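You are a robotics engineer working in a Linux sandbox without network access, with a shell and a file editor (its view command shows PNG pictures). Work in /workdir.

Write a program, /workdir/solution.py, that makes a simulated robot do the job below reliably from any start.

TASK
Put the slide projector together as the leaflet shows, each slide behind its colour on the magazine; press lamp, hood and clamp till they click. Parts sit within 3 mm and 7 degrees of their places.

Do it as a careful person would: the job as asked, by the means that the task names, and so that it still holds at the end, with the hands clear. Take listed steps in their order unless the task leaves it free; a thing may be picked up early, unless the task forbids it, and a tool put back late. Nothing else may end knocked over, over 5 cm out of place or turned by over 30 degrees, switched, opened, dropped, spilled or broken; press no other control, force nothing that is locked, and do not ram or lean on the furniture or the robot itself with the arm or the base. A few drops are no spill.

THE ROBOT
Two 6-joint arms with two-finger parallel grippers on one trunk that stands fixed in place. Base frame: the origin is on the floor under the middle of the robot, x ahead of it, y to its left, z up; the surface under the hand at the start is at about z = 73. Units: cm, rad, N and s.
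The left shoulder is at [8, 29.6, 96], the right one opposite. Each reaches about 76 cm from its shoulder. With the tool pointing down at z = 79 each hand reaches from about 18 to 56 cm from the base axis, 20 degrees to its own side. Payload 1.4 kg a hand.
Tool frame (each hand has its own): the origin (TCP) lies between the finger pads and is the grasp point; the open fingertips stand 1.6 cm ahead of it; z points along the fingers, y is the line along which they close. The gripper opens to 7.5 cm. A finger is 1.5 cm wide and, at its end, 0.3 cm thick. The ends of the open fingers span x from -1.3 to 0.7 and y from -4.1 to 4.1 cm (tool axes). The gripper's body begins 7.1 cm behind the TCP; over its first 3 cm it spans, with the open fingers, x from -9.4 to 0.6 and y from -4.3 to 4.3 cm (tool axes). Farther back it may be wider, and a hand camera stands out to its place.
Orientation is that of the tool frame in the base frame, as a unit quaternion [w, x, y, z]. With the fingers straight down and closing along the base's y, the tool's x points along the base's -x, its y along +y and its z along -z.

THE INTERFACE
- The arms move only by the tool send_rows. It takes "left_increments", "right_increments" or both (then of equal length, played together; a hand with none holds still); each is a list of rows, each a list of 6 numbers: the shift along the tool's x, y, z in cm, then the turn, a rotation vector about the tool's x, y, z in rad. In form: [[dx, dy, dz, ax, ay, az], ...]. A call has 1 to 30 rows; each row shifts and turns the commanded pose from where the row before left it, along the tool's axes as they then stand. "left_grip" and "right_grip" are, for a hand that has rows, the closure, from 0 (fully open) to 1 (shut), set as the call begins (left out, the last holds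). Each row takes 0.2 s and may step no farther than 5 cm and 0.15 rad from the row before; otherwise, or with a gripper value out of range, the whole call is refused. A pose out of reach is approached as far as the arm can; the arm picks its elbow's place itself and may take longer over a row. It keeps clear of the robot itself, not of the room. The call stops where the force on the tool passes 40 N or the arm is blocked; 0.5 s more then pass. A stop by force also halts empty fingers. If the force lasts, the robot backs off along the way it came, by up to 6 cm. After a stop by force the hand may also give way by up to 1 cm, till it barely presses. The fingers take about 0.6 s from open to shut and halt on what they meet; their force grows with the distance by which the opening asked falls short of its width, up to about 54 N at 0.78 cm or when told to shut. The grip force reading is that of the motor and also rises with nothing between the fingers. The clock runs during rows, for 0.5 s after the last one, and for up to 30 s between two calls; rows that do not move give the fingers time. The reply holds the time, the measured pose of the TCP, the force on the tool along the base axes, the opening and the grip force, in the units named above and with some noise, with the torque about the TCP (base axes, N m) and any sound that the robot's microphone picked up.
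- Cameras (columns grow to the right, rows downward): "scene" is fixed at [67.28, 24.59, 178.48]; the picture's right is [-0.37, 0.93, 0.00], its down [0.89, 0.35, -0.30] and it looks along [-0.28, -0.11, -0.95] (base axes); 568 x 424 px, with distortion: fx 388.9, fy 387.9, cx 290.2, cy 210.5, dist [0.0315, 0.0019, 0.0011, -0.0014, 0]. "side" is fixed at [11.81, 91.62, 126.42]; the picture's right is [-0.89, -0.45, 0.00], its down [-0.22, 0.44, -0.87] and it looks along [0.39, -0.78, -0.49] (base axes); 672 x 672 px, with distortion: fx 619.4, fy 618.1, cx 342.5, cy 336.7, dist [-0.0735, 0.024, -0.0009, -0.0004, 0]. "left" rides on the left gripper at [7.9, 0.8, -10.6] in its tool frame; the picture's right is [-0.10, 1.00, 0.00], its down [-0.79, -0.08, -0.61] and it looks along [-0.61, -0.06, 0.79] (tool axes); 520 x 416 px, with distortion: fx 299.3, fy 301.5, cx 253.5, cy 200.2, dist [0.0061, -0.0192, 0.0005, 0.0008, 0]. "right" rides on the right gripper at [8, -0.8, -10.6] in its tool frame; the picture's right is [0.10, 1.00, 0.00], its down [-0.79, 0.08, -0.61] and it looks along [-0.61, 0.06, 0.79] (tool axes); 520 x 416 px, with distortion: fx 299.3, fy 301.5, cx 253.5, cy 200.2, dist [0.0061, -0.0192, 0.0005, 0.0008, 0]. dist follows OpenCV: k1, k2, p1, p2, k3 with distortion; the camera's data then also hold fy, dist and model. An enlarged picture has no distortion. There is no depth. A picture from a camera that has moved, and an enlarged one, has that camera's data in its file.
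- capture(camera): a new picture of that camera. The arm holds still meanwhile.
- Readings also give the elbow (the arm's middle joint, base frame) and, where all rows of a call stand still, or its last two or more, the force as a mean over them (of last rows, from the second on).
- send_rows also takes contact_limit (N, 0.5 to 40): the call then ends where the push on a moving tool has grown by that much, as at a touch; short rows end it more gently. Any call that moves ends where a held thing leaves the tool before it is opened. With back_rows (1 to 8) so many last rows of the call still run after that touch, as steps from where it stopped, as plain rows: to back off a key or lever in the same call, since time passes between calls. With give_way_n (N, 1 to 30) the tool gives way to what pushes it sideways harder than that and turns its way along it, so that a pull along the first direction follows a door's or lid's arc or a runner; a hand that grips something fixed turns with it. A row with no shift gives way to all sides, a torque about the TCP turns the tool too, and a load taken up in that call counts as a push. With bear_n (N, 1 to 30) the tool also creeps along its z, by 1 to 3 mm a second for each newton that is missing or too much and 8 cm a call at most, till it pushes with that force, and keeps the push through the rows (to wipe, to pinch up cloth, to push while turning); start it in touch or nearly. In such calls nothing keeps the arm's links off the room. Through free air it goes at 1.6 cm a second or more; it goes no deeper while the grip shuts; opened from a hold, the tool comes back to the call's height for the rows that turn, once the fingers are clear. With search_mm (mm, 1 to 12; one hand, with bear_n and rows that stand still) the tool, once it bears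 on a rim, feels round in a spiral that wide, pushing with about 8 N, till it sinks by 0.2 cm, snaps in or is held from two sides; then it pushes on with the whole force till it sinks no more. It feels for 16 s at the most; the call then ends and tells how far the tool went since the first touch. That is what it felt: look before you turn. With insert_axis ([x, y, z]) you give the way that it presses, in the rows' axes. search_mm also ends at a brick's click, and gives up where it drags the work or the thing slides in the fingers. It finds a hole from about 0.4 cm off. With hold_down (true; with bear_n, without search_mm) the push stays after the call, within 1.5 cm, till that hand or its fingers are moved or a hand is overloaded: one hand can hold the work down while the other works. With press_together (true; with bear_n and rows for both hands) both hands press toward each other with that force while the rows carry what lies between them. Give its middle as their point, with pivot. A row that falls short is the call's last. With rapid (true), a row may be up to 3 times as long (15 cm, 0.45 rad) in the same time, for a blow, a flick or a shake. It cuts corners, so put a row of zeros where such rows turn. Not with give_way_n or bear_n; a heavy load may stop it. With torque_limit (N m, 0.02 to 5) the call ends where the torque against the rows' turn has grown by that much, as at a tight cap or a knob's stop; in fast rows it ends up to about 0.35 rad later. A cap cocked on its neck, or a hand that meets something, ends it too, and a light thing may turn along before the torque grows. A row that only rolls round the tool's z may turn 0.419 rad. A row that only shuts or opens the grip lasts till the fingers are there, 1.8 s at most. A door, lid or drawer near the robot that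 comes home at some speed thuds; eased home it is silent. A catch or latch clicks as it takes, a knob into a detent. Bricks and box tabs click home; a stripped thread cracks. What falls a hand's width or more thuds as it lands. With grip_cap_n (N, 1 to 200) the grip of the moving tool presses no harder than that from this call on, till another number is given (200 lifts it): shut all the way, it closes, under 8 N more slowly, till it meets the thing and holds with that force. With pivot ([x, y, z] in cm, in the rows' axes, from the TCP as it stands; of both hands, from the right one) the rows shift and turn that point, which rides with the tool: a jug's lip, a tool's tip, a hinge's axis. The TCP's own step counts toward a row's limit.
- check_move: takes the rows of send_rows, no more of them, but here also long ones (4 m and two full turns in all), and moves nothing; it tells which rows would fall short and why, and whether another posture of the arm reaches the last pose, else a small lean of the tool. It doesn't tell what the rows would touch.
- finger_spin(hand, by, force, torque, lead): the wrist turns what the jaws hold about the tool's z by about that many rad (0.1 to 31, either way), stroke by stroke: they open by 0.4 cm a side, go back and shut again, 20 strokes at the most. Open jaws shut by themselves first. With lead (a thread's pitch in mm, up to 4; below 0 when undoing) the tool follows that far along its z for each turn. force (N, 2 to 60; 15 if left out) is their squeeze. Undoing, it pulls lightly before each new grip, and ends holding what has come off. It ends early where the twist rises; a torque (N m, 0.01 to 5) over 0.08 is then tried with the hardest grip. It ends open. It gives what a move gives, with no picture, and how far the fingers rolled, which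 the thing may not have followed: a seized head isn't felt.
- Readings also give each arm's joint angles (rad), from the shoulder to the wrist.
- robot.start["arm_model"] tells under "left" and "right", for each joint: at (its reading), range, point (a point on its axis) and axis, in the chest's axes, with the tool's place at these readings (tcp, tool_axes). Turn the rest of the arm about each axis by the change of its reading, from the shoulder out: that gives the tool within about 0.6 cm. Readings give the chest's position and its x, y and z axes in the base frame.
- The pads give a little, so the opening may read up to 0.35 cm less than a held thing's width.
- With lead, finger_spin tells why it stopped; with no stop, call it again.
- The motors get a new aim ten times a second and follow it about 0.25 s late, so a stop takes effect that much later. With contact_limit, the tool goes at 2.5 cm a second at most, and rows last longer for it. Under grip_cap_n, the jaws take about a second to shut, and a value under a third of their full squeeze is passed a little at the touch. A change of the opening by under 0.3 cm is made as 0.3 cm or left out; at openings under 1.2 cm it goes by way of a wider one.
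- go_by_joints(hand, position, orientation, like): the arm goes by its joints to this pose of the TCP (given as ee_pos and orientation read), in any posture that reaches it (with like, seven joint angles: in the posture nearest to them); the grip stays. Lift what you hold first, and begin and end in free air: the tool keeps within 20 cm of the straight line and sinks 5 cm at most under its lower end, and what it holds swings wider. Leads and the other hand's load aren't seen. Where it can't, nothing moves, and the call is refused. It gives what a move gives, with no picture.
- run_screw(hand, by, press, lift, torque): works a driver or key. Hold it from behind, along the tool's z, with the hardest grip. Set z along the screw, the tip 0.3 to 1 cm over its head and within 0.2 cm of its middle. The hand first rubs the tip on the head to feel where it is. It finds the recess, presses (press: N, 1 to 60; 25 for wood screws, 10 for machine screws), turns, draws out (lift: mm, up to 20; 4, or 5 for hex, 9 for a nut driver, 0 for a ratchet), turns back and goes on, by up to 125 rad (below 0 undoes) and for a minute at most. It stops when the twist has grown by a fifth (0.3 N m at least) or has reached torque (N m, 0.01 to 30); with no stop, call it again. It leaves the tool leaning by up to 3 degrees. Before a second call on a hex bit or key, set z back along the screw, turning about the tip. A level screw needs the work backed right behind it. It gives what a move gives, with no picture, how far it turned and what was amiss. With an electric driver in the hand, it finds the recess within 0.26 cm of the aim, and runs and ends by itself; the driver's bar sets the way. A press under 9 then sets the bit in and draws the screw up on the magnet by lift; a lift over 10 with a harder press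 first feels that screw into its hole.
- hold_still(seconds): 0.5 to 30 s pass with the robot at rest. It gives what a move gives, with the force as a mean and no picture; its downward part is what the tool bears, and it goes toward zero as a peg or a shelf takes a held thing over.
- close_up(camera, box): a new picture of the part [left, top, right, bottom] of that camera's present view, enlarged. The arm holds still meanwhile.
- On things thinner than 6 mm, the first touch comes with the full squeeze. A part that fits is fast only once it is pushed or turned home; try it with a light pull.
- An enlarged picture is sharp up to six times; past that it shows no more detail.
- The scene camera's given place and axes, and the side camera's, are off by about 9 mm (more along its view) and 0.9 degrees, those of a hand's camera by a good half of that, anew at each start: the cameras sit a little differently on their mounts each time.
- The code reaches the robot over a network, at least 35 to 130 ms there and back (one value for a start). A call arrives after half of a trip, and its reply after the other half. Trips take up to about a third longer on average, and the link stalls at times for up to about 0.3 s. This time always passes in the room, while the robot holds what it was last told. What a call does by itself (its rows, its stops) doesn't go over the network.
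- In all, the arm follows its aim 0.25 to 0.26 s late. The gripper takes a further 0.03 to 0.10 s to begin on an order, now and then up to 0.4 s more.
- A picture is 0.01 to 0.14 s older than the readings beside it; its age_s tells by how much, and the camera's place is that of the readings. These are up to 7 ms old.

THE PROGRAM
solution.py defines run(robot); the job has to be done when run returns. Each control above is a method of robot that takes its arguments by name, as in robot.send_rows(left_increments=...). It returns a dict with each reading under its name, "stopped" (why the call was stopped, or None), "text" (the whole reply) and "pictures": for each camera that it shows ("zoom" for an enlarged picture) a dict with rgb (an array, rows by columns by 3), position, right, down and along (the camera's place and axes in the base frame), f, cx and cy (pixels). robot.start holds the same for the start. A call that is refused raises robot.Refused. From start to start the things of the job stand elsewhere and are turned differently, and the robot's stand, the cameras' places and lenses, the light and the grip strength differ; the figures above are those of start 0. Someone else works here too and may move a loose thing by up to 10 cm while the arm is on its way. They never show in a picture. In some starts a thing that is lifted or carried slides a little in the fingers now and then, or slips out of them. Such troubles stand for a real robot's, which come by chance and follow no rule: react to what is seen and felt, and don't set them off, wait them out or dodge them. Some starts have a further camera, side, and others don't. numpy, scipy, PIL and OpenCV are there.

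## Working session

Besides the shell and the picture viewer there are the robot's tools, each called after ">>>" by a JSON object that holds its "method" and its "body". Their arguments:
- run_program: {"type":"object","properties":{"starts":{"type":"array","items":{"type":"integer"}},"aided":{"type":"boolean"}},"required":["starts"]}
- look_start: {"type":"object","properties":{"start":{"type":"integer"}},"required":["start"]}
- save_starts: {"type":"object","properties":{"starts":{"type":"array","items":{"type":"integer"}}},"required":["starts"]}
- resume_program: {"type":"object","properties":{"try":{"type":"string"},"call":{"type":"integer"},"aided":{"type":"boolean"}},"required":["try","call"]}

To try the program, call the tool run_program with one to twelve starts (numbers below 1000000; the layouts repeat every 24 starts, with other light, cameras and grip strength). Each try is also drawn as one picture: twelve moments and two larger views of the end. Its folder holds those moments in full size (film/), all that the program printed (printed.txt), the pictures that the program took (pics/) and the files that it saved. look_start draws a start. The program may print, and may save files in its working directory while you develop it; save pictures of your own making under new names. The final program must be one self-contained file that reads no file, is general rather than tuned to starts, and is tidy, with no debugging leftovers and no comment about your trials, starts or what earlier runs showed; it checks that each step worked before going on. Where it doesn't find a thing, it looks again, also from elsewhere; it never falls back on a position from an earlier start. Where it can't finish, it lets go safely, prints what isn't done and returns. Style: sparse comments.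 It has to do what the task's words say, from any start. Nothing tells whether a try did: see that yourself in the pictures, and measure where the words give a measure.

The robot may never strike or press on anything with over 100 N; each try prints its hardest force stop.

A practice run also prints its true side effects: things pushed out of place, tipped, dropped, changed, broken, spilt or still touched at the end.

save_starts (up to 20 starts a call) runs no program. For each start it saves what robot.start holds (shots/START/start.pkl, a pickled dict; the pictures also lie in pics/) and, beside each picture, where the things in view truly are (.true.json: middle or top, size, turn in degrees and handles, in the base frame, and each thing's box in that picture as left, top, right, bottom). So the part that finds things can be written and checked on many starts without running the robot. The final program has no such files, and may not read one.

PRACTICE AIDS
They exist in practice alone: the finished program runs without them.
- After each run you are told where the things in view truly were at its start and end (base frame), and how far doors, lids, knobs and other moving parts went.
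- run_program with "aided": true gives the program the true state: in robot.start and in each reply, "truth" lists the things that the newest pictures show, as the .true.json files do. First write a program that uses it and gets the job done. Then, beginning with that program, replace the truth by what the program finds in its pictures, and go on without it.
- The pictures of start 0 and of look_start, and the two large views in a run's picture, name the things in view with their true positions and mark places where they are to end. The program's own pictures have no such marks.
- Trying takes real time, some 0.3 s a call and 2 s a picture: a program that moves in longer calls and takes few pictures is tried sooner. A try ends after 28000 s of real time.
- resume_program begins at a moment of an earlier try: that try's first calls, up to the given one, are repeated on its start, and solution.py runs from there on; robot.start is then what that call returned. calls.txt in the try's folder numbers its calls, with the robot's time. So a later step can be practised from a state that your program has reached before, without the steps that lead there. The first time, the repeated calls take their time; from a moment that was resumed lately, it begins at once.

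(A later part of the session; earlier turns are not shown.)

```bash
cd /workdir && cat src/kin.py src/shape.py src/models.py
```

```text
import numpy as np
from scipy.spatial.transform import Rotation as Rot

EX, EY, EZ = np.eye(3)
TOP = 73.0


def unit(v):
    v = np.asarray(v, float)
    return v / np.linalg.norm(v, axis=-1, keepdims=True)


def rot(axis, angle=1.0):
    return Rot.from_rotvec(np.asarray(axis, float) * angle).as_matrix()


def rotvec(R):
    return Rot.from_matrix(R[..., :3, :3]).as_rotvec()


def frame(R=np.eye(3), p=(0, 0, 0)):
    T = np.eye(4)
    T[:3, :3], T[:3, 3] = R, p
    return T


def shift(x, y=None, z=None):
    return frame(p=x if y is None else (x, y, z))


def turn(axis, angle):
    return frame(rot(axis, angle))


def inv(T):
    return frame(T[:3, :3].T, -T[:3, :3].T @ T[:3, 3])


def apply(T, P):
    return np.asarray(P, float) @ T[:3, :3].T + T[:3, 3]


def wrap(a):
    return (a + np.pi) % (2 * np.pi) - np.pi


def carry(start, end):
    """Matrix that restates a small motion (shift, turn) about the point start as one about the point end."""
    A = np.eye(6)
    A[:3, 3:] = np.cross(np.eye(3), np.subtract(end, start)).T
    return A


class Kinematics:
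    """Closed-form model of one arm, with its sizes taken from the robot's own description."""

    def __init__(self, model, chest):
        keep = [0, 1, 3, 4, 5, 6]
        self.at = np.array(model['at'])[keep]
        self.range = np.array(model['range'])[keep]
        self.point = np.array(model['point'])[keep] + chest
        self.axis = unit(np.array(model['axis'])[keep])
        R = Rot.from_matrix(np.array(model['tool_axes']).T).as_matrix()
        self.tool = frame(R, np.array(model['tcp']) + chest)
        P, A = self.point, self.axis
        self.base = np.array([P[0, 0], P[0, 1], P[1, 2]])
        out = np.cross(A[1], EZ)
        self.azimuth = np.arctan2(out[1], out[0])
        self.spin = np.sign(A[0, 2])
        self.r0 = (P[1] - self.base) @ out
        upper, fore = P[2] - P[1], P[3] - P[2]
        self.l1, self.l2 = np.hypot(upper @ out, upper[2]), np.hypot(fore @ out, fore[2])
        link = np.cross(A[4], A[3])
        link *= np.sign(link @ R[:, 2])
        self.l3 = (P[4] - P[3]) @ link
        self.wrist = apply(inv(self.tool), P[3] + self.l3 * link)
        self.zero = np.zeros(6)
        self.sign = np.array([self.spin, 1, 1, 1, np.sign(A[4] @ np.cross(link, A[1])), np.sign(A[5] @ R[:, 2])])
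        self.zero = self.at - self._angles(self.tool[None])[0][0]

    def _angles(self, T):
        R, W = T[:, :3, :3], T[:, :3, 3] + T[:, :3, :3] @ self.wrist - self.base
        az = np.arctan2(W[:, 1], W[:, 0])
        out = np.stack([np.cos(az), np.sin(az), 0 * az], 1)
        side = np.cross(EZ, out)
        z = R[:, :, 2]
        pitch = np.arctan2((z * out).sum(1), z[:, 2]) % (2 * np.pi)
        lean = np.arcsin(np.clip((z * side).sum(1), -1, 1))
        ahead = np.cos(pitch)[:, None] * out - np.sin(pitch)[:, None] * EZ
        roll = np.arctan2((np.cross(ahead, R[:, :, 0]) * z).sum(1), (ahead * R[:, :, 0]).sum(1))
        r = np.hypot(W[:, 0], W[:, 1]) - self.r0 - self.l3 * np.sin(pitch)
        h = W[:, 2] - self.l3 * np.cos(pitch)
        d = np.hypot(r, h)
        bend = np.arccos(np.clip((d * d - self.l1 ** 2 - self.l2 ** 2) / (2 * self.l1 * self.l2), -1, 1))
        first = np.arctan2(r, h) - np.arctan2(self.l2 * np.sin(bend), self.l1 + self.l2 * np.cos(bend))
        q = np.stack([az, first, bend, pitch - first - bend, lean, roll], 1) * self.sign + self.zero
        return q, self.l1 + self.l2 - d

    def solve(self, T):
        """Joint angles of poses, the reach left over (cm) and the distance from the nearest joint stop (rad)."""
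        q, spare = self._angles(T.reshape(-1, 4, 4))
        free = np.minimum(q - self.range[:, 0], self.range[:, 1] - q).min(1)
        return (q, spare, free) if T.ndim == 3 else (q[0], spare[0], free[0])

    def chain(self, q):
        T, out = np.eye(4), []
        for a, p, d in zip(self.axis, self.point, np.asarray(q) - self.at):
            R = rot(a, d)
            T = T @ frame(R, p - R @ p)
            out.append(T)
        return out

    def forward(self, q):
        return self.chain(q)[-1] @ self.tool


class Solid:
    """A convex body lofted through rings of points. Edges: 'all', 'outline' (rounded bodies) or 'none'."""

    def __init__(self, rings, paint, edges='all'):
        V = np.array(rings, float)
        m, n = V.shape[:2]
        N = np.roll(V, -1, 1)
        normals = np.concatenate([np.cross(N[1:] - V[:-1], V[1:] - N[:-1]).reshape(-1, 3), np.cross(V[[0, -1]], N[[0, -1]]).sum(1)])
        points = np.concatenate([V[:-1].reshape(-1, 3), V[[0, -1], 0]])
        self.points = V.reshape(-1, 3)
        normals = unit(normals)
        normals *= np.sign(((points - self.points.mean(0)) * normals).sum(1))[:, None]
        self.normals, self.offsets = normals, (normals @ self.points.T).max(1)
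        side = np.arange((m - 1) * n).reshape(m - 1, n)
        faces = np.vstack([np.full(n, side.size), side, np.full(n, side.size + 1)])
        self.a = np.concatenate([self.points, V[:-1].reshape(-1, 3)])
        self.b = np.concatenate([N.reshape(-1, 3), V[1:].reshape(-1, 3)])
        self.n1 = normals[np.concatenate([faces[:-1].ravel(), side.ravel()])]
        self.n2 = normals[np.concatenate([faces[1:].ravel(), np.roll(side, 1, 1).ravel()])]
        self.crease = ((self.n1 * self.n2).sum(1) < 0.88) & (edges == 'all')
        self.paint, self.drawn = paint, edges != 'none'


def lift(outline, z, axis=2):
    ring = np.column_stack([outline, np.full(len(outline), z)])
    return ring[:, [[2, 0, 1], [0, 2, 1], [0, 1, 2]][axis]]


def rectangle(x0, x1, y0, y1, radius=0.0, steps=4):
    (x0, x1), (y0, y1) = sorted((x0, x1)), sorted((y0, y1))
    if not radius:
        return np.array([[x1, y1], [x0, y1], [x0, y0], [x1, y0]])
    a = np.linspace(0, np.pi / 2, steps)
    corners = rectangle(x0 + radius, x1 - radius, y0 + radius, y1 - radius)
    return np.vstack([c + radius * np.column_stack([np.cos(a + k * np.pi / 2), np.sin(a + k * np.pi / 2)]) for k, c in enumerate(corners)])


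def circle(radius, centre=(0, 0), n=24):
    a = np.arange(n) * 2 * np.pi / n
    return radius * np.column_stack([np.cos(a), np.sin(a)]) + centre


def prism(outline, lo, hi, paint, axis=2, edges='all'):
    return Solid([lift(outline, lo, axis), lift(outline, hi, axis)], paint, edges)


def box(x0, x1, y0, y1, z0, z1, paint, edges='all'):
    return prism(rectangle(x0, x1, y0, y1), z0, z1, paint, 2, edges)


def bevelled(x0, x1, y0, y1, z0, z1, depth, cuts, paint):
    """A box whose end at z1 is drawn in by cuts = (at x0, at x1, at y0, at y1) over the last depth."""
    sx, sy, sz = np.sign([x1 - x0, y1 - y0, z1 - z0])
    foot, top = rectangle(x0, x1, y0, y1), rectangle(x0 + sx * cuts[0], x1 - sx * cuts[1], y0 + sy * cuts[2], y1 - sy * cuts[3])
    return Solid([lift(foot, z0), lift(foot, z1 - sz * depth), lift(top, z1)], paint)


def rounded(x0, x1, y0, y1, z0, z1, corner, fillet, paint, foot=True, steps=3):
    a = np.linspace(0, np.pi / 2, 3)
    levels = [(z0 + fillet * (1 - np.cos(t)), fillet * (1 - np.sin(t))) for t in a] if foot else [(z0, 0)]
    levels += [(z1 - fillet * (1 - np.sin(t)), fillet * (1 - np.cos(t))) for t in a]
    return Solid([lift(rectangle(x0 + d, x1 - d, y0 + d, y1 - d, max(corner - d, 0.02), steps), z) for z, d in levels], paint, 'outline')


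def lathe(profile, paint, axis=2, centre=(0, 0), edges='all'):
    return Solid([lift(circle(r, centre), z, axis) for z, r in profile], paint, edges)


class Model:
    def __init__(self, solids):
        self.solids = solids
        drawn = [(k, s) for k, s in enumerate(solids) if s.drawn] or [(0, solids[0])]
        for name in ('a', 'b', 'n1', 'n2', 'crease'):
            setattr(self, name, np.concatenate([getattr(s, name) for _, s in drawn]))
        self.owner = np.concatenate([np.full(len(s.a), k) for k, s in drawn])
        self.low = np.array([s.points.min(0) for s in solids])
        self.high = np.array([s.points.max(0) for s in solids])
        self.points = np.concatenate([s.points for s in solids])
        self.centre = (self.low.min(0) + self.high.max(0)) / 2
        self.radius = np.linalg.norm(self.points - self.centre, axis=1).max()
        size = self.high - self.low
        area = np.bincount([PAINTS[s.paint] for s in solids], (size * np.roll(size, 1, 1)).sum(1))
        self.shares = {k: a / area.sum() for k, a in enumerate(area) if a and k > PAINTS['glass']}


def cast(origin, rays, scene):
    """First hits of unit rays on a list of (model, pose): range, model, solid, paint and normal."""
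    n = len(rays)
    reach, normal = np.full(n, 1e4), np.zeros((n, 3))
    which, solid, paint = np.full(n, -1), np.full(n, -1), np.zeros(n, int)
    for k, (model, T) in enumerate(scene):
        o, D = (origin - T[:3, 3]) @ T[:3, :3], rays @ T[:3, :3]
        c = model.centre - o
        near = np.flatnonzero(c @ c - (D @ c) ** 2 < model.radius ** 2)
        if not len(near):
            continue
        slope = (1 / (D[near] + 1e-9)).astype(np.float32)
        enter, leave = -np.inf, np.inf
        for i in range(3):
            t0 = (model.low[:, i] - o[i] - 1e-3).astype(np.float32)[:, None] * slope[:, i]
            t1 = (model.high[:, i] - o[i] + 1e-3).astype(np.float32)[:, None] * slope[:, i]
            enter, leave = np.maximum(enter, np.minimum(t0, t1)), np.minimum(leave, np.maximum(t0, t1))
        inside = (enter < leave) & (leave > 0) & (enter < reach[near])
        for j in np.flatnonzero(inside.any(1)):
            s, i = model.solids[j], near[inside[j]]
            along = D[i] @ s.normals.T + 1e-12
            t = (s.offsets - s.normals @ o) / along
            front = np.where(along < 0, t, -np.inf)
            face, first = front.argmax(1), front.max(1)
            hit = (first < np.where(along > 0, t, np.inf).min(1)) & (first > 0) & (first < reach[i] - 1e-4)
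            i = i[hit]
            reach[i], which[i], solid[i], paint[i], normal[i] = first[hit], k, j, PAINTS[s.paint], s.normals[face[hit]] @ T[:3, :3].T
    return reach, which, solid, paint, normal


COLOURS = {'unknown': (100, 100, 100), 'glass': (100, 100, 100), 'table': (62, 78, 66), 'wood': (134, 110, 75), 'deck': (93, 97, 97), 'dark': (47, 47, 45), 'finger': (56, 55, 52), 'china': (178, 174, 157), 'cream': (151, 146, 125), 'beige': (129, 116, 87), 'steel': (134, 133, 123), 'brass': (133, 105, 44), 'bulb': (141, 138, 124), 'scarlet': (134, 66, 59), 'filter': (70, 109, 74), 'paper': (194, 188, 168), 'red': (143, 64, 53), 'orange': (174, 105, 57), 'yellow': (175, 149, 61), 'green': (70, 105, 68), 'blue': (59, 78, 115), 'purple': (89, 64, 105), 'white': (172, 168, 154)}
PAINTS = {name: k for k, name in enumerate(COLOURS)}


def projector_model(p):
    deck, y = p['deck'], p['axis']
    out = [rounded(-13.5, 13.5, -8.8, 8.8, 0, deck, p['corner'], p['fillet'], 'deck', steps=6)]
    for name in ('mirror', 'c1', 'filter', 'c2'):
        x, half = p[name], p['w_' + name.strip('12')]
        wall, top, cut = p['wall'], deck + p['post'], p['cut']
        out.append(box(x - half, x + half, y - p['half'], y + p['half'], deck, deck + p['bar'], 'dark'))
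        for s in (-1, 1):
            inner = y + s * p['half']
            out.append(bevelled(x - half - wall, x + half + wall, inner, inner + s * wall, deck, top, p['cutz'], (0, 0, cut, 0), 'dark'))
            for t in (-1, 1):
                out.append(bevelled(x + t * half, x + t * (half + wall), y + s * p['lip'], inner, deck, top, p['cutz'], (cut, 0, 0, 0), 'dark'))
    x, top = p['socket'], deck + p['socket_h']
    out.append(lathe([(deck, p['socket_r']), (top - p['socket_c'], p['socket_r']), (top, p['socket_r'] - p['socket_c'])], 'china', centre=(x, y)))
    out.append(lathe([(top, p['mouth']), (top + 0.005, p['mouth'])], 'glass', centre=(x, y)))
    x0, x1, w = p['gate'] - p['gate_t'], p['gate'] + p['gate_t'], p['gate_w']
    out += [rounded(x0, x1, y - w, y + w, deck, deck + p['gate_lo'], 0.12, 0.12, 'dark'), rounded(x0, x1, y - w, y + w, deck + p['gate_hi'], 9.6, 0.12, 0.12, 'dark')]
    out += [rounded(x0, x1, *sorted((y + s * p['gate_in'], y + s * w)), deck + p['gate_lo'], deck + p['gate_hi'], 0.12, 0.12, 'dark') for s in (-1, 1)]
    x = p['cradle']
    for s in (-1, 1):
        out.append(box(x - p['cr_xi'], x + p['cr_xi'], y + s * p['cr_yi'], y + s * p['cr_yo'], deck, deck + p['cr_side'], 'deck'))
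        for t in (-1, 1):
            out.append(bevelled(x + t * p['cr_xi'], x + t * p['cr_xo'], y + s * p['cr_yi'], y + s * p['cr_yo'], deck, deck + p['cr_post'], p['cr_cz'], (p['cr_cx'], p['cr_cx2'], p['cr_cy'], 0), 'deck'))
            outline = [(y, deck), (y + s * p['cr_yi'], deck), (y + s * p['cr_yi'], deck + p['cr_v1']), (y, deck + p['cr_v0'])]
            out.append(prism(np.array(outline), x + t * p['cr_xi'], x + t * p['cr_xo'], 'deck', 0))
    for n, paint, cy in (('rim', 'deck', y), ('well', 'dark', p['well_y'])):
        cx, a, b, t, h, c, cz = [p[n + k] for k in ('_x', '_a', '_b', '_t', '_h', '_c', '_cz')]
        for s in (-1, 1):
            out.append(bevelled(cx + s * a, cx + s * (a + t), cy - b - t, cy + b + t, deck, deck + h, cz, (c, 0, 0, 0), paint))
            out.append(bevelled(cx - a, cx + a, cy + s * b, cy + s * (b + t), deck, deck + h, cz, (0, 0, c, 0), paint))
    for s in (-1, 1):
        for v in (p['screw_y0'], p['screw_y1']):
            out.append(lathe([(deck, p['screw_r']), (deck + 0.05, p['screw_r'])], 'steel', centre=(s * p['screw_x'], v)))
    return Model(out)


TABLE = Model([box(-100, 100, -100, 100, -1, 0, 'table', 'none')])
P_PROJ = dict(deck=3.0, axis=4.0, corner=1.2, fillet=.25, mirror=-11.0, c1=-5.0, filter=-2.8, c2=-0.6, w_mirror=.38, w_c=.48, w_filter=.28, wall=.26, post=2.8, cut=.11, cutz=.2,
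              half=2.58, lip=2.15, bar=.8, socket=-8.1, socket_h=1.4, socket_r=1.41, socket_c=.01, mouth=.95, gate=2.6, gate_t=.4, gate_w=3.2, gate_lo=1.5, gate_hi=5.1, gate_in=1.8,
              cradle=8.4, cr_xi=1.28, cr_xo=2.11, cr_yi=1.96, cr_yo=2.71, cr_side=2.3, cr_post=3.5, cr_cz=.22, cr_cx=.19, cr_cx2=.19, cr_cy=.17, cr_v1=1.4, cr_v0=1.4,
              rim_x=-5.7, rim_a=6.67, rim_b=3.77, rim_t=.4, rim_h=.6, rim_c=.22, rim_cz=.24, well_x=1., well_y=-4.8, well_a=5.72, well_b=2.9, well_t=.41, well_h=.7, well_c=.22, well_cz=.24,
              screw_x=12.4, screw_y0=-7.7, screw_y1=-1.43, screw_r=.22)


def magazine_model(p):
    a, b, h, t, floor = p['a'], p['b'], 2.6, p['t'], p['floor']
    out = [box(-a + t, a - t, -b + t, b - t, 0, floor, 'beige')]
    for s in (-1, 1):
        out.append(box(s * (a - p['te']), s * a, -b, b, 0, h, 'beige'))
        out.append(bevelled(-a + p['te'], a - p['te'], s * (b - t), s * b, 0, h, p['wz'], (0, 0, p['wc'], 0), 'beige'))
        for k in range(8):
            x0, x1 = (k - 4) * p['pitch'] + p['slot'], (k - 3) * p['pitch'] - p['slot']
            x0, x1 = (-a + p['te'] if k == 0 else x0), (a - p['te'] if k == 7 else x1)
            out.append(bevelled(x0, x1, s * p['rib'], s * (b - t), floor, p['rib_h'], p['cz'], (p['c'] * (k > 0), p['c'] * (k < 7), 0, 0), 'beige'))
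    out.append(rounded(a - 0.2, a + p['tab'], -p['tab_w'], p['tab_w'], p['tab0'], p['tab1'], 0.15, 0.15, 'dark'))
    for k, colour in enumerate(('green', 'red', 'white', 'blue', 'yellow', 'purple', 'orange')):
        x = (k - 3) * p['pitch']
        out.append(box(x - p['lab'], x + p['lab'], -b - 0.01, -b, p['lab0'], p['lab1'], colour))
    return Model(out)


P_MAG = dict(a=5.658,b=2.834,t=.30,te=.32,floor=.375,wz=.146,wc=.129,pitch=1.5,slot=.20,rib=1.933,rib_h=2.567,cz=.22,c=.22,tab=1.53,tab_w=.98,tab0=1.36,tab1=2.34,lab=.6,lab0=.885,lab1=2.3)


def lens_model(p):
    x0, x1 = -3.85, p['end']
    return Model([lathe([(x0, p['rr'] - p['c']), (x0 + p['c'], p['rr']), (p['x0'], p['rr'])], 'dark', 0), lathe([(p['x0'], p['rb']), (p['x1'], p['rb'])], 'steel', 0),
                  lathe([(p['x1'], p['rf']), (x1 - p['c2'], p['rf']), (x1, p['rf'] - p['c2'])], 'dark', 0), lathe([(p['s0'], p['rs']), (p['s1'], p['rs'])], 'scarlet', 0)])


P_LENS = dict(end=3.85, rr=2.145, c=.03, c2=.03, x0=-2.755, x1=1.66, rb=1.91, rf=2.15, rs=2.2, s0=2.46, s1=2.75)


def hood_model(p):
    a, b, h = 6.6, p['b'], p['h']
    out = [box(-a, a, -b, b, 0, h, 'cream'), rounded(p['x0'], p['x1'], -p['w'], p['w'], h, p['top'], p['r'], p['r'], 'dark', foot=False)]
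    out.append(lathe([(a, p['hole']), (a + 0.01, p['hole'])], 'glass', 0, (0, p['hole_z'])))
    for s in (-1, 1):
        for k in range(9):
            x = p['v0'] + k * p['vp']
            out.append(box(x - p['vw'], x + p['vw'], s * b, s * (b + 0.01), p['vz0'], p['vz1'], 'dark'))
    return Model(out)


P_HOOD = dict(b=3.7, h=6.72, x0=-4.78, x1=2.98, w=1.454, top=8.45, r=.17, hole=1.9, hole_z=3.3, v0=-5.1, vp=.705, vw=.114, vz0=2.27, vz1=5.2)


def lamp_model(p):
    return Model([lathe([(0, p['rb'] - p['cb']), (p['cb'], p['rb']), (p['z0'], p['rb'])], 'brass'), lathe([(p['z0'], p['rn']), (p['z1'], p['r']), (p['z2'], p['r'])], 'bulb', edges='outline'),
                  lathe([(p['z2'], p['r']), (p['z3'], p['r']), (p['z4'], p['r4']), (6.0, p['r5'])], 'dark', edges='outline'), lathe([(p['z2'], p['r']), (p['z2'] + .01, p['r'] + .002)], 'dark')])


P_LAMP = dict(rb=.76, cb=.08, z0=1.62, rn=.79, z1=2.03, r=1.1, z2=4.94, z3=5.25, z4=5.68, r4=.88, r5=.55)


def clamp_model(p):
    out = [rounded(-p['a'], p['a'], -p['b'], p['b'], p['z'], p['top'], 0.15, 0.15, 'scarlet')]
    for s in (-1, 1):
        out.append(bevelled(-p['a'], p['a'], s * p['i'], s * p['o'], p['z'], 0, p['cz'], (p['cx'], p['cx'], p['ci'], 0.0), 'scarlet'))
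    return Model(out)


P_CLAMP = dict(a=1.2, b=2.7, z=2.9, top=3.5, i=2.0, o=2.7, cz=.25, cx=.15, ci=.15)


def plate_model(p, paint='dark'):
    return Model([box(-p['t'], p['t'], -p['a'], p['a'], -2.5, 2.5, paint), lathe([(-p['t'] - .01, p['r']), (p['t'] + .01, p['r'])], 'glass', 0)])


def holder(x, y, half, p):
    out = []
    for s in (-1, 1):
        out.append(box(x - half - p['wall'], x + half + p['wall'], y + s * p['half'], y + s * (p['half'] + p['wall']), 0.8, p['post'], 'wood'))
        out += [box(x + t * half, x + t * (half + p['wall']), y + s * p['lip'], y + s * p['half'], 0.8, p['post'], 'wood') for t in (-1, 1)]
    return out


def tray_model(p, side):
    out = [prism(rectangle(-p['a'], p['a'], -p['b'], p['b'], p['r'], 6), 0, p['h'], 'wood')]
    if side == 'left':
        for x, half in ((-7.5, .38), (-2.5, .48), (2.5, .48), (7.5, .28)):
            out += holder(x + p['dx'], p['y'], half, p)
        out.append(lathe([(0.8, p['ring']), (p['ring_h'], p['ring'])], 'wood', centre=(p['ring_x'], p['ring_y'])))
        out.append(lathe([(p['ring_h'], .95), (p['ring_h'] + .005, .95)], 'glass', centre=(p['ring_x'], p['ring_y'])))
    else:
        for k in range(7):
            out += holder(3.0 * (k - 3) + p['dx'], p['y'], .23, p)
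        for s in (-1, 1):
            x0, x1 = p['cx'] + s * p['xi'], p['cx'] + s * p['xo']
            out.append(box(x0, x1, p['cy'] - p['yi'], p['cy'] + p['yi'], 0.8, p['bed'], 'wood'))
            out += [box(x0, x1, p['cy'] + t * p['yi'], p['cy'] + t * p['yo'], 0.8, p['top'], 'wood') for t in (-1, 1)]
    return Model(out)


P_TRAY = dict(a=10.74, b=15.0, r=1., h=.8, y=-10.5, dx=0, wall=.26, half=2.58, lip=2.15, post=2.15, ring=1.45, ring_h=2.1, ring_x=5., ring_y=-.5, cx=-4.55, cy=9.52, xi=1.28, xo=2.1, yi=1.96, yo=2.7, bed=1.4, top=3.3)


def leaflet_model(p):
    return Model([prism(np.array([[0, 0], [2 * p['d'], 0], [p['d'], p['h']]]), -p['w'], p['w'], 'paper', 1)])


P_LEAF = dict(d=14.5, h=27., w=20.)
```

```bash
cd /workdir && cat src/see.py src/find.py t2.py lib.py
```

```text
import cv2
from numpy.lib.stride_tricks import sliding_window_view

TONE = np.log(np.array(list(COLOURS.values())) + 25.0)
VAGUE = np.isin(list(COLOURS), ('unknown', 'glass', 'steel'))


def moved(T, delta):
    """T shifted by delta[:3] and turned about its own origin by delta[3:], both in the base's axes."""
    return frame(rot(delta[3:]) @ T[:3, :3], T[:3, 3] + delta[:3])


def sample(image, uv):
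    flat = uv.reshape(-1, 2).astype(np.float32)
    flat = np.concatenate([flat, np.zeros((-len(flat) % 512, 2), np.float32)]).reshape(-1, 512, 2)
    out = cv2.remap(image, flat[..., 0], flat[..., 1], cv2.INTER_LINEAR, borderMode=cv2.BORDER_REPLICATE)
    return out.reshape(-1, *image.shape[2:])[:uv.size // 2].reshape(*uv.shape[:-1], *image.shape[2:])


class View:
    """An undistorted picture with the pose of its camera."""

    def __init__(self, picture, pose):
        self.rgb, self.pose = picture['rgb'], pose
        self.f, self.c = float(picture['f']), np.array([picture['cx'], picture['cy']], float)
        self.size = np.array(self.rgb.shape[1::-1])
        self.log = np.log(cv2.GaussianBlur(self.rgb.astype(np.float32), (0, 0), 0.8) + 25)

    @property
    def eye(self):
        return self.pose[:3, 3]

    def depth(self, P):
        return (P - self.eye) @ self.pose[:3, 2]

    def project(self, P):
        Q = (P - self.eye) @ self.pose[:3, :3]
        return Q[..., :2] / np.maximum(Q[..., 2:], 1e-3) * self.f + self.c

    def rays(self, uv):
        return unit(np.concatenate([(uv - self.c) / self.f, np.ones(uv.shape[:-1] + (1,))], -1)) @ self.pose[:3, :3].T

    def holds(self, uv, margin=3):
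        return ((uv >= margin) & (uv <= self.size - 1 - margin)).all(-1)

    def slopes(self, cell):
        soft = cv2.GaussianBlur(self.log, (0, 0), 0.45 * cell)
        return [cv2.Sobel(soft, -1, x, 1 - x, scale=cell / 16) for x in (1, 0)]

    def cast(self, uv, scene):
        return cast(self.eye, self.rays(uv), scene)


class Edges:
    """Points along the edges of a model that a view should show, with the step in colour expected at each."""

    def __init__(self, view, model, T, others=(), spacing=6.0, limit=900, gap=1.5):
        eye = apply(inv(T), view.eye)
        f1, f2 = ((eye - model.a) * model.n1).sum(1) > 0, ((eye - model.a) * model.n2).sum(1) > 0
        A, B = apply(T, model.a), apply(T, model.b)
        index = np.flatnonzero(((f1 != f2) | (model.crease & f1)) & (view.depth(A) > 1) & (view.depth(B) > 1))
        length = np.minimum(np.linalg.norm(view.project(A[index]) - view.project(B[index]), axis=1), 2000)
        ends = np.cumsum(length)
        at = np.arange(spacing / 2, ends[-1] if len(ends) else 0, spacing)
        k = np.searchsorted(ends, at)
        index, part = index[k], 1 - (ends[k] - at) / length[k]
        P = A[index] + (B - A)[index] * part[:, None]
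        keep = np.flatnonzero(view.holds(view.project(P), 5))
        keep = keep[np.linspace(0, len(keep) - 1, min(len(keep), 2 * limit)).astype(int)]
        self.index, self.part, self.model = index[keep], part[keep], model
        P, uv, normal = self.place(view, T)
        n = len(P)
        reach, which, solid, paint, facing = [x.reshape(2, n, *x.shape[1:]) for x in view.cast(np.concatenate([uv - gap * normal, uv + gap * normal]), [(model, T), *others])]
        distance = np.linalg.norm(P - view.eye, axis=1)
        slack = 0.03 + 8 * gap * distance / view.f
        own = (which == 0) & (solid == model.owner[self.index]) & (np.abs(reach - distance) < slack)
        seen = own.any(0) & (reach > distance - slack).all(0)
        tone = TONE[paint] + 0.22 * (facing[..., 2:] - 1) * (which >= 0)[..., None]
        step = tone[1] - tone[0]
        size = np.linalg.norm(step, axis=1) / np.sqrt(3)
        vague = VAGUE[paint].any(0)
        same = (paint[0] == paint[1]) & ~vague
        seen &= ~(same & ((facing[0] * facing[1]).sum(1) > 0.9))
        self.weight = np.where(same, 0.4, np.where(vague, 0.7, 1.0))
        self.step = np.where((~vague & ~same & (size > 0.2))[:, None], step / (3 * size[:, None] ** 2 + 1e-9) ** 0.5, 0).astype(np.float32)
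        self.paint, self.own = paint.T, own.T
        keep = np.flatnonzero(seen)
        self.select(keep[np.linspace(0, len(keep) - 1, min(len(keep), limit)).astype(int)])

    def select(self, keep):
        for name in ('index', 'part', 'weight', 'step', 'paint', 'own'):
            setattr(self, name, getattr(self, name)[keep])

    def place(self, view, T, model=None):
        model = model or self.model
        A, B = model.a[self.index], model.b[self.index]
        P = apply(T, A + (B - A) * self.part[:, None])
        uv = view.project(P)
        t = view.project(P + 0.01 * unit(B - A) @ T[:3, :3].T) - uv
        return P, uv, unit(np.column_stack([-t[:, 1], t[:, 0]]) + 1e-12)

    def profiles(self, view, uv, normal, reach):
        """How much each place along the normals, out to reach pixels, looks like the expected edge (0 to 1)."""
        offsets = np.arange(-reach - 1, reach + 2)[None, :, None] * normal[:, None]
        along = 2.0 * np.column_stack([normal[:, 1], -normal[:, 0]])[:, None]
        left, middle, right = [sample(view.log, uv[:, None] + offsets + s * along) for s in (-1, 0, 1)]
        mean = (left + middle + right) / 3
        found = strength((mean[:, 2:] - mean[:, :-2]) / 2, (right - left)[:, 1:-1] / 4, self.step[:, None])
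        return found * view.holds(uv[:, None] + offsets[:, 1:-1], 1)


def strength(across, along, step):
    """How much a slope of colour looks like an edge with the given step; a step of zero stands for any."""
    dot = lambda a, b: np.einsum('...c,...c->...', a, b)
    g = np.where(step.any(-1), dot(across, step), np.sqrt(dot(across, across))) - 0.6 * np.sqrt(dot(along, along)) - 0.004
    g = np.maximum(g, 0)
    return g / (g + 0.05)


def jacobian(view, P, normal, pivot):
    """Pixels that the points move along the given picture directions for a small motion (shift, turn about pivot)."""
    Q = (P - view.eye) @ view.pose[:3, :3]
    g = np.column_stack([normal, -(normal * Q[:, :2]).sum(1) / Q[:, 2]]) * (view.f / Q[:, 2:]) @ view.pose[:3, :3].T
    return np.hstack([g, np.cross(P - pivot, g)])


def peaks(profile, count=3):
    """Sub-pixel places and heights of the highest peaks of each profile."""
    a, b, c = profile[:, :-2], profile[:, 1:-1], profile[:, 2:]
    height = np.where((b >= a) & (b > c), b, 0)
    place = np.arange(b.shape[1]) - (b.shape[1] - 1) / 2 + np.clip(0.5 * (a - c) / np.minimum(a - 2 * b + c, -1e-6), -0.5, 0.5)
    best = np.argsort(-height, 1)[:, :count]
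    return np.take_along_axis(place, best, 1), np.take_along_axis(height, best, 1)


def nearest(place, height, predicted, width):
    match = height * np.exp(-0.5 * ((place - predicted[:, None]) / width) ** 2)
    k = match.argmax(1)[:, None]
    return np.take_along_axis(place, k, 1)[:, 0], np.take_along_axis(match, k, 1)[:, 0]


def spread(shift_cm, turn_deg):
    """A diagonal covariance from standard deviations of position and of rotation."""
    return np.diag(np.concatenate([np.broadcast_to(shift_cm, 3), np.radians(np.broadcast_to(turn_deg, 3))]) ** 2)


def draw_from(cov, count):
    values, vectors = np.linalg.eigh(cov)
    return np.random.default_rng(1).standard_normal((count, 6)) * np.sqrt(np.maximum(values, 0)) @ vectors.T


def guesses(view, edges, T, cov, count=6):
    """Likely motions of a model: turns and scales drawn from cov, each tried at every shift in the picture."""
    some = np.linspace(0, len(edges.index) - 1, min(len(edges.index), 160)).astype(int)
    P, uv, normal = [x[some] for x in edges.place(view, T)]
    J = np.stack([jacobian(view, P, np.tile(e, (len(P), 1)), T[:3, 3]) for e in np.eye(2)], 1)
    mean = J.mean(0)
    across = mean @ cov @ mean.T
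    gain = cov @ mean.T @ np.linalg.inv(across)
    rest = draw_from(cov - gain @ mean @ cov, 120) * np.linspace(0, 1.3, 120)[:, None] ** 0.5
    warp = np.einsum('nij,rj->rni', J, rest)
    sigma = np.sqrt(across.diagonal().max())
    cell = float(np.clip(max(sigma / 14, np.sqrt((warp ** 2).mean()) / 2.5), 2, 7))
    half, margin = int(min(2.8 * sigma, 220) / cell) + 1, int(min(np.abs(warp).max() / cell + 1, 12))
    warp = np.clip(np.rint(warp / cell).astype(int), -margin, margin) + margin
    grid = cell * np.stack(np.meshgrid(*[np.arange(-half - margin, half + margin + 1)] * 2), -1).astype(np.float32)
    slopes = view.slopes(cell)
    score = np.zeros((len(rest), 2 * half + 1, 2 * half + 1), np.float32)
    for i, k in enumerate(some):
        at = (uv[i] + grid @ (J[i] @ gain).T).astype(np.float32)
        gx, gy = [cv2.remap(g, at, None, cv2.INTER_NEAREST) for g in slopes]
        nx, ny = normal[i].astype(np.float32)
        response = strength(nx * gx + ny * gy, ny * gx - nx * gy, edges.step[k])
        response = cv2.GaussianBlur(response, (3, 3), 0.7) - 0.7 * cv2.blur(response, (9, 9))
        score += sliding_window_view(response * float(edges.weight[k]), score.shape[1:])[warp[:, i, 1], warp[:, i, 0]]
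    shifts = grid[margin:-margin, margin:-margin]
    top = score.max(0) - 0.004 * edges.weight[some].sum() * ((shifts @ np.linalg.inv(across)) * shifts).sum(-1)
    rows, columns = np.nonzero(top == cv2.dilate(top, np.ones((3, 3))))
    order = np.argsort(-top[rows, columns])[:count]
    return [gain @ shifts[r, c] + rest[score[:, r, c].argmax()] for r, c in zip(rows[order], columns[order])], cell


class Fit:
    """A pose, the share of its edges that the picture bears out, and what the picture alone tells about it."""

    def __init__(self, pose, support=0.0, count=0, info=np.zeros((6, 6)), cost=0.0):
        self.pose, self.support, self.count, self.info, self.cost = pose, support, count, info, cost
        self.merit = support - 0.004 * cost


def difference(T, start):
    return np.concatenate([T[:3, 3] - start[:3, 3], rotvec(T[:3, :3] @ start[:3, :3].T)])


def settle(view, edges, now, T, prior, width):
    """One robust step from the pose now toward the nearest edges, narrowing as it goes."""
    P, uv, normal = edges.place(view, now)
    J, offset, delta = jacobian(view, P, normal, now[:3, 3]), difference(now, T), np.zeros(6)
    place, height = peaks(edges.profiles(view, uv, normal, int(2.5 * width) + 1), 4)
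    weight = edges.weight * min(0.5, 60 / edges.weight.sum())
    for width in np.geomspace(width, 1.0, 7):
        found, trust = nearest(place, height, J @ delta, width)
        w = weight * trust / width
        info = (J.T * w) @ J
        delta = np.linalg.solve(info + prior, (J.T * w) @ found - prior @ offset)
    support = edges.weight @ nearest(place, height, J @ delta, 1.3)[1] / edges.weight.sum()
    return Fit(moved(now, delta), support, len(J), info, (offset + delta) @ prior @ (offset + delta))


def fit(view, model, T, cov, others=(), search=True, spacing=4.0):
    """Pose of a model from its edges in a view, given a guess T and that guess's covariance."""
    prior = np.linalg.inv(cov)
    edges = Edges(view, model, T, others, spacing)
    if len(edges.index) < 12:
        return Fit(T)
    starts, cell = guesses(view, edges, T, cov) if search else ([], 2.0)
    found = [settle(view, edges, moved(T, delta), T, prior, 1.3 * cell) for delta in [np.zeros(6), *starts]]
    found = sorted(found, key=lambda f: -f.merit)[:3]
    best = max((settle(view, edges, f.pose, T, prior, 3.0) for f in found), key=lambda f: f.merit)
    for _ in range(3):
        edges, before = Edges(view, model, best.pose, others, spacing), best.pose
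        if len(edges.index) < 12:
            return Fit(T)
        best = settle(view, edges, before, T, prior, 2.2)
        if np.abs(edges.place(view, best.pose)[1] - edges.place(view, before)[1]).max() < 1.0:
            break
    return best


def stitch(wide, tiles):
    """One picture made of enlarged parts of a fixed camera's view, with the plain picture filling the gaps."""
    f, size = tiles[0]['f'], np.array(tiles[0]['rgb'].shape[1::-1])
    centres = np.array([[t['cx'], t['cy']] for t in tiles])
    c = centres.max(0)
    shape = tuple((c - centres.min(0) + size).astype(int).tolist())
    own = np.array([[wide['f'], 0, wide['cx']], [0, wide.get('fy', wide['f']), wide['cy']], [0, 0, 1]])
    maps = cv2.initUndistortRectifyMap(own, np.array(wide.get('dist', np.zeros(5))), None, np.array([[f, 0, c[0]], [0, f, c[1]], [0, 0, 1]]), shape, cv2.CV_32FC1)
    rgb = cv2.remap(wide['rgb'], *maps, cv2.INTER_LINEAR, borderMode=cv2.BORDER_REPLICATE)
    plain = rgb.copy()
    for tile, centre in zip(tiles, centres):
        k = f / tile['f']
        A = np.column_stack([k * np.eye(2), c - k * centre])
        same = cv2.warpAffine(plain, A, tuple(size.tolist()), flags=cv2.WARP_INVERSE_MAP, borderMode=cv2.BORDER_REPLICATE)
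        gain = np.median((same[::4, ::4] + 0.5) / (tile['rgb'][::4, ::4] + 0.5), axis=(0, 1))
        cv2.warpAffine(np.clip(tile['rgb'] * gain, 0, 255).astype(np.uint8), A, shape, rgb, cv2.INTER_LINEAR, cv2.BORDER_TRANSPARENT)
    return dict(rgb=rgb, f=f, cx=c[0], cy=c[1])


def shades(rgb):
    """Lightness and two hue coordinates of colours."""
    x = np.log(np.asarray(rgb, np.float32) + 10)
    return np.stack([x.mean(-1), x[..., 0] - x[..., 1], x[..., 2] - x[..., 1]], -1)


SHADES = shades(list(COLOURS.values()))


def likeness(seen, paint):
    """How well colours (as shades) agree with a paint, from 0 to 1, allowing for shadow."""
    name, d = list(COLOURS)[paint], seen - SHADES[paint]
    hue = SHADES[paint, 1:]
    fade = np.clip(-(d[..., 1:] @ hue) / (hue @ hue), -0.1, 0.3 if name in VIVID else 0.15)
    width = 0.06 if name in VIVID else 0.035 if name in ('steel', 'dark', 'bulb') else 0.025
    light = np.where(d[..., 0] > 0, d[..., 0] / (0.25 if name == 'dark' else 0.45), d[..., 0] / (0.45 if name in PALE else 0.7))
    return np.exp(-0.5 * (((d[..., 1:] + fade[..., None] * hue) ** 2).sum(-1) / width ** 2 + light ** 4))


VIVID = ('brass', 'scarlet', 'filter', 'red', 'orange', 'yellow', 'green', 'blue', 'purple')
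PALE = ('china', 'cream', 'bulb', 'paper', 'white')


class Survey:
    """Finds things in a view by their colours, with the table's green as the measure of the light."""

    def __init__(self, view):
        self.view = view
        seen = shades(cv2.GaussianBlur(view.rgb.astype(np.float32), (0, 0), 0.7))
        few, table = seen[::5, ::5].reshape(-1, 3), SHADES[PAINTS['table']]
        green = few[(few[:, 1] < 0.5 * table[1]) & (few[:, 2] - few[:, 1] < 0.3)]
        self.seen = seen + table - (np.median(green, 0) if len(green) > 200 else table)
        self.cache = {}
        self.ground = np.maximum(self.match(PAINTS['table']), self.match(PAINTS['wood']))
        self.taken = np.zeros(seen.shape[:2], np.uint8)
        count, labels, stats, _ = cv2.connectedComponentsWithStats(cv2.morphologyEx(np.uint8(self.match(PAINTS['table']) > 0.4), cv2.MORPH_OPEN, np.ones((7, 7))))
        large = 1 + np.flatnonzero(stats[1:, cv2.CC_STAT_AREA] > 0.1 * stats[1:, cv2.CC_STAT_AREA].max(initial=0))
        self.outline = cv2.convexHull(cv2.findNonZero(np.uint8(np.isin(labels, large))))[:, 0] if count > 1 else np.zeros((1, 2), np.int32)
        self.table = cv2.fillConvexPoly(np.zeros_like(self.taken), self.outline, 1)

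    def match(self, paint):
        if paint not in self.cache:
            self.cache[paint] = likeness(self.seen, paint)
        return self.cache[paint]

    def evidence(self, paint):
        """For each pixel, from -1 to 1: how much it speaks for this paint against the bare table or a tray."""
        if ('for', paint) not in self.cache:
            m = self.match(paint)
            ground = self.match(PAINTS['table']) if paint == PAINTS['wood'] else self.ground
            self.cache['for', paint] = m * (1 - ground) - (1 - m) * (0.3 + 0.7 * ground) * (0.5 if paint == PAINTS['steel'] else 1)
        return self.cache['for', paint]

    def take(self, model, T, margin=3):
        for solid in model.solids:
            hull = cv2.convexHull(self.view.project(apply(T, solid.points)).astype(np.int32))
            cv2.fillConvexPoly(self.taken, hull, 1)
            cv2.polylines(self.taken, [hull], True, 1, margin)

    def on_level(self, uv, z):
        rays = self.view.rays(np.asarray(uv, float))
        return self.view.eye + rays * (z - self.view.eye[2]) / np.minimum(rays[..., 2:], -1e-3)

    def agreement(self, model, T, others=()):
        """Mean evidence over what the view shows of a model, and that area in square cm."""
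        view, uv = self.view, self.view.project(apply(T, model.points))
        lo, hi = np.clip(uv.min(0), 0, view.size - 1).astype(int), np.clip(uv.max(0), 0, view.size - 1).astype(int)
        step = 1 + int(np.sqrt((hi - lo).prod()) / 70)
        uv = np.mgrid[lo[0]:hi[0] + 1:step, lo[1]:hi[1] + 1:step].reshape(2, -1).T
        _, which, _, paint, _ = view.cast(uv, [(model, T), *others])
        own = (which == 0) & (paint > PAINTS['glass'])
        total = sum(self.evidence(k)[uv[own & (paint == k), 1], uv[own & (paint == k), 0]].sum() for k in np.unique(paint[own]))
        return total / max(own.sum(), 10), own.sum() * (step * view.depth(T[:3, 3]) / view.f) ** 2

    def sites(self, model, radius, count, allowed):
        """Places where the model's paints gather, on a picture shrunk to some pixels per radius."""
        k = min(1.0, 10 / radius)
        shrink = lambda image: cv2.resize(np.float32(image), None, fx=k, fy=k, interpolation=cv2.INTER_AREA)
        free, heat = 1 - shrink(self.taken), 0
        for paint, share in model.shares.items():
            near = cv2.GaussianBlur(shrink(np.maximum(self.evidence(paint), 0)) * free, (0, 0), 0.45 * radius * k)
            heat = heat + np.sqrt(share * np.maximum(near, 0))
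        heat = heat * (shrink(self.table) > 0)
        rows, columns = np.nonzero((heat == cv2.dilate(heat, np.ones((7, 7)))) & (heat > 0.12))
        uv = (np.column_stack([columns, rows])[np.argsort(-heat[rows, columns])] + 0.5) / k
        return [p for p in uv if allowed(self.on_level(p, TOP))][:count]

    def find(self, model, rests, level, scene, allowed=lambda P: True, count=4):
        """Fits of the likeliest places of a model that rests in one of the given ways, the best first."""
        view = self.view
        radius = model.radius * view.f / np.linalg.norm(self.on_level(self.outline.mean(0), TOP) - view.eye)
        k = min(1.0, 24 / radius)
        maps = {paint: cv2.resize(np.where(self.taken, np.float32(-0.3), self.evidence(paint)), None, fx=k, fy=k, interpolation=cv2.INTER_AREA) for paint in model.shares}
        tries = []
        for site in self.sites(model, radius, count, allowed):
            base = level(self.on_level(site, TOP + 1))
            half = int(k * model.radius * view.f / view.depth(self.on_level(site, base + 2)) * 1.1) + 1
            reach, middle = int(0.8 * half), np.rint((site + 0.5) * k - 0.5)
            grid = (np.stack(np.meshgrid(*[np.arange(-half, half + 1)] * 2), -1) + middle + 0.5) / k - 0.5
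            corner = np.float32(np.column_stack([np.eye(2), half + reach - middle]))
            crops = {paint: cv2.warpAffine(image, corner, (2 * (half + reach) + 1,) * 2, flags=cv2.INTER_NEAREST) for paint, image in maps.items()}
            for R in rests:
                height = base - ((model.points - model.centre) @ R[2]).min()
                place = lambda uv: frame(R, self.on_level(uv, height) - R @ model.centre)
                paints = view.cast(grid.reshape(-1, 2), [(model, place(grid[half, half]))])[3].reshape(grid.shape[:2])
                score = sum(cv2.matchTemplate(crops[paint], np.float32(paints == paint), cv2.TM_CCORR) for paint in crops)
                _, top, _, at = cv2.minMaxLoc(score)
                tries.append((top, place(grid[half, half] + (np.array(at) - reach) / k)))
        chosen = []
        for top, T in sorted(tries, key=lambda t: -t[0]):
            like = [np.abs(apply(T, model.points[::7]) - apply(other, model.points[::7])).max() < 0.45 * model.radius for other in chosen]
            if top > 0 and len(chosen) < 3 + count and not any(like):
                chosen.append(T)
        found = []
        for T in chosen:
            lever = carry(apply(T, model.centre), T[:3, 3])
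            tilt = 7 if model.radius < 10 else 0.7
            result = fit(view, model, T, lever @ spread([0.2 + 0.04 * model.radius] * 2 + [0.5], [tilt, tilt, 7]) @ lever.T, scene, spacing=2.5)
            result.colour, area = self.agreement(model, result.pose, scene)
            result.merit = (result.merit + result.colour) * (area + 1) ** 0.25
            found.append(result)
        return sorted(found, key=lambda f: -f.merit)


def all_ways(rests, step=12):
    """Each way of resting (a rotation and the turn that repeats it, in degrees) at every heading."""
    return [rot(EZ, np.radians(a)) @ R for R, period in rests for a in np.arange(0, period, step)]
from lib import *
import time
I=np.eye(3); rY=lambda d:rot(EY,np.radians(d))
board=Model([prism(rectangle(-10.74,10.74,-15,15,1,6),0,.8,'wood')])
K=[('projector',projector_model(P_PROJ),[(I,360)],2,1),('leaflet',leaflet_model(P_LEAF),[(I,360)],1,1),('tray',board,[(I,180)],2,2),('hood',hood_model(P_HOOD),[(I,360)],3,1),('magazine',magazine_model(P_MAG),[(I,360)],3,1),
   ('lens',lens_model(P_LENS),[(I,360),(rY(25),360),(rY(-25),360),(rY(90),1),(rY(-90),1)],3,1),('clamp',clamp_model(P_CLAMP),[(rY(90),360),(I,180),(rY(180),180)],3,1),
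   ('lamp',lamp_model(P_LAMP),[(rY(90),360),(I,1)],3,1),('condenser',plate_model(dict(t=.39,a=2.5,r=1.9)),[(I,180),(rY(90),90),(rY(45),360)],4,2)]
res={}
for s in map(int,sys.argv[1:]):
    t=time.time(); v=mosaic(s); S=Survey(v); scene=[(TABLE,shift(50,0,73))]; line=''; out=[]
    for name,M,rests,count,n in K:
        for i in range(n):
            def level(P): return 73+.8*any(m is board and (np.abs(apply(inv(T),P)[:2])<[10.7,15]).all() for m,T in scene)
            f=S.find(M,all_ways(rests),level,scene if name!='tray' else scene[:1],count=count,allowed=lambda P:15<P[0]<95 and abs(P[1])<75)
            if not f: line+=f' {name}:none'; continue
            b=f[0]; out.append((name,b.pose)); scene.append((M,b.pose)); line+=f' {name[:4]} {b.support:.2f}/{b.colour:.2f}'
            if name!='tray': S.take(M,b.pose)
            elif i==0: keep=S.taken.copy(); S.take(M,b.pose)
            else: S.taken=keep
    print(s,line,round(time.time()-t,1)); res[s]=out
    im=draw(v,scene[1:],scene[:1],s=1,gamma=.85,spacing=2); uv=v.project(np.array([T[:3,3] for n,T in out if n!='leaflet'])); lo=np.maximum(uv.min(0)-130,0).astype(int); hi=(uv.max(0)+130).astype(int)
    cv2.imwrite(f'v/det{s}.png',im[lo[1]:hi[1],lo[0]:hi[0]])
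    pickle.dump(out,open(f'v/det{s}.pkl','wb'))
from dev import *
for _f in ('shape', 'models', 'see', 'find'):
    exec(compile(open(f'/workdir/src/{_f}.py').read(), f'/workdir/src/{_f}.py', 'exec'))
def getview(path, T=None):
    p = loadpic(path); return View(p, camT(p) if T is None else T)
def draw(view, items, others=(), s=1.5, gamma=.7, flip=False, spacing=2.5, label=''):
    im = cv2.resize((255 * (view.rgb[:, :, ::-1] / 255.) ** gamma).astype(np.uint8), None, fx=s, fy=s, interpolation=cv2.INTER_CUBIC)
    for k, (m, T) in enumerate(items):
        e = Edges(view, m, T, list(others) + [x for j, x in enumerate(items) if j != k], spacing, 6000, 1.0)
        uv = ((e.place(view, T)[1] + .5) * s - .5).round().astype(int)
        im[uv[:, 1], uv[:, 0]] = np.where(e.weight[:, None] > .5, [(0, 0, 255), (255, 0, 255), (255, 255, 0)][k % 3], (0, 255, 255))
    if flip: im = im[::-1, ::-1].copy()
    cv2.putText(im, label, (3, 12), 0, .45, (0, 255, 255), 1)
    return im
def camcov(view, T, s=1., a=3.):
    tcp = view.eye + 13 * view.pose[:3, 2]; A = carry(tcp, T[:3, 3]); return A @ spread(s, a) @ A.T
def Y(d): return turn(EZ, np.radians(d))
def rundir(s): return f'/workdir/runs/{"009" if s < 12 else "010"}_start{s}'
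def mosaic(s):
    d = rundir(s) + '/pics/'
    wide = loadpic(d + '004_scene') if os.path.exists(d + '004_scene.png') else loadpic(sorted(glob.glob(d + '*_scene.png'))[1])
    tiles = [p for p in map(loadpic, sorted(glob.glob(d + '*_zoom.png'))) if p['position'][2] > 130]
    return View(stitch(wide, tiles), camT(wide))
def truth(s): return loadlog(rundir(s))[0][2]['truth']
```

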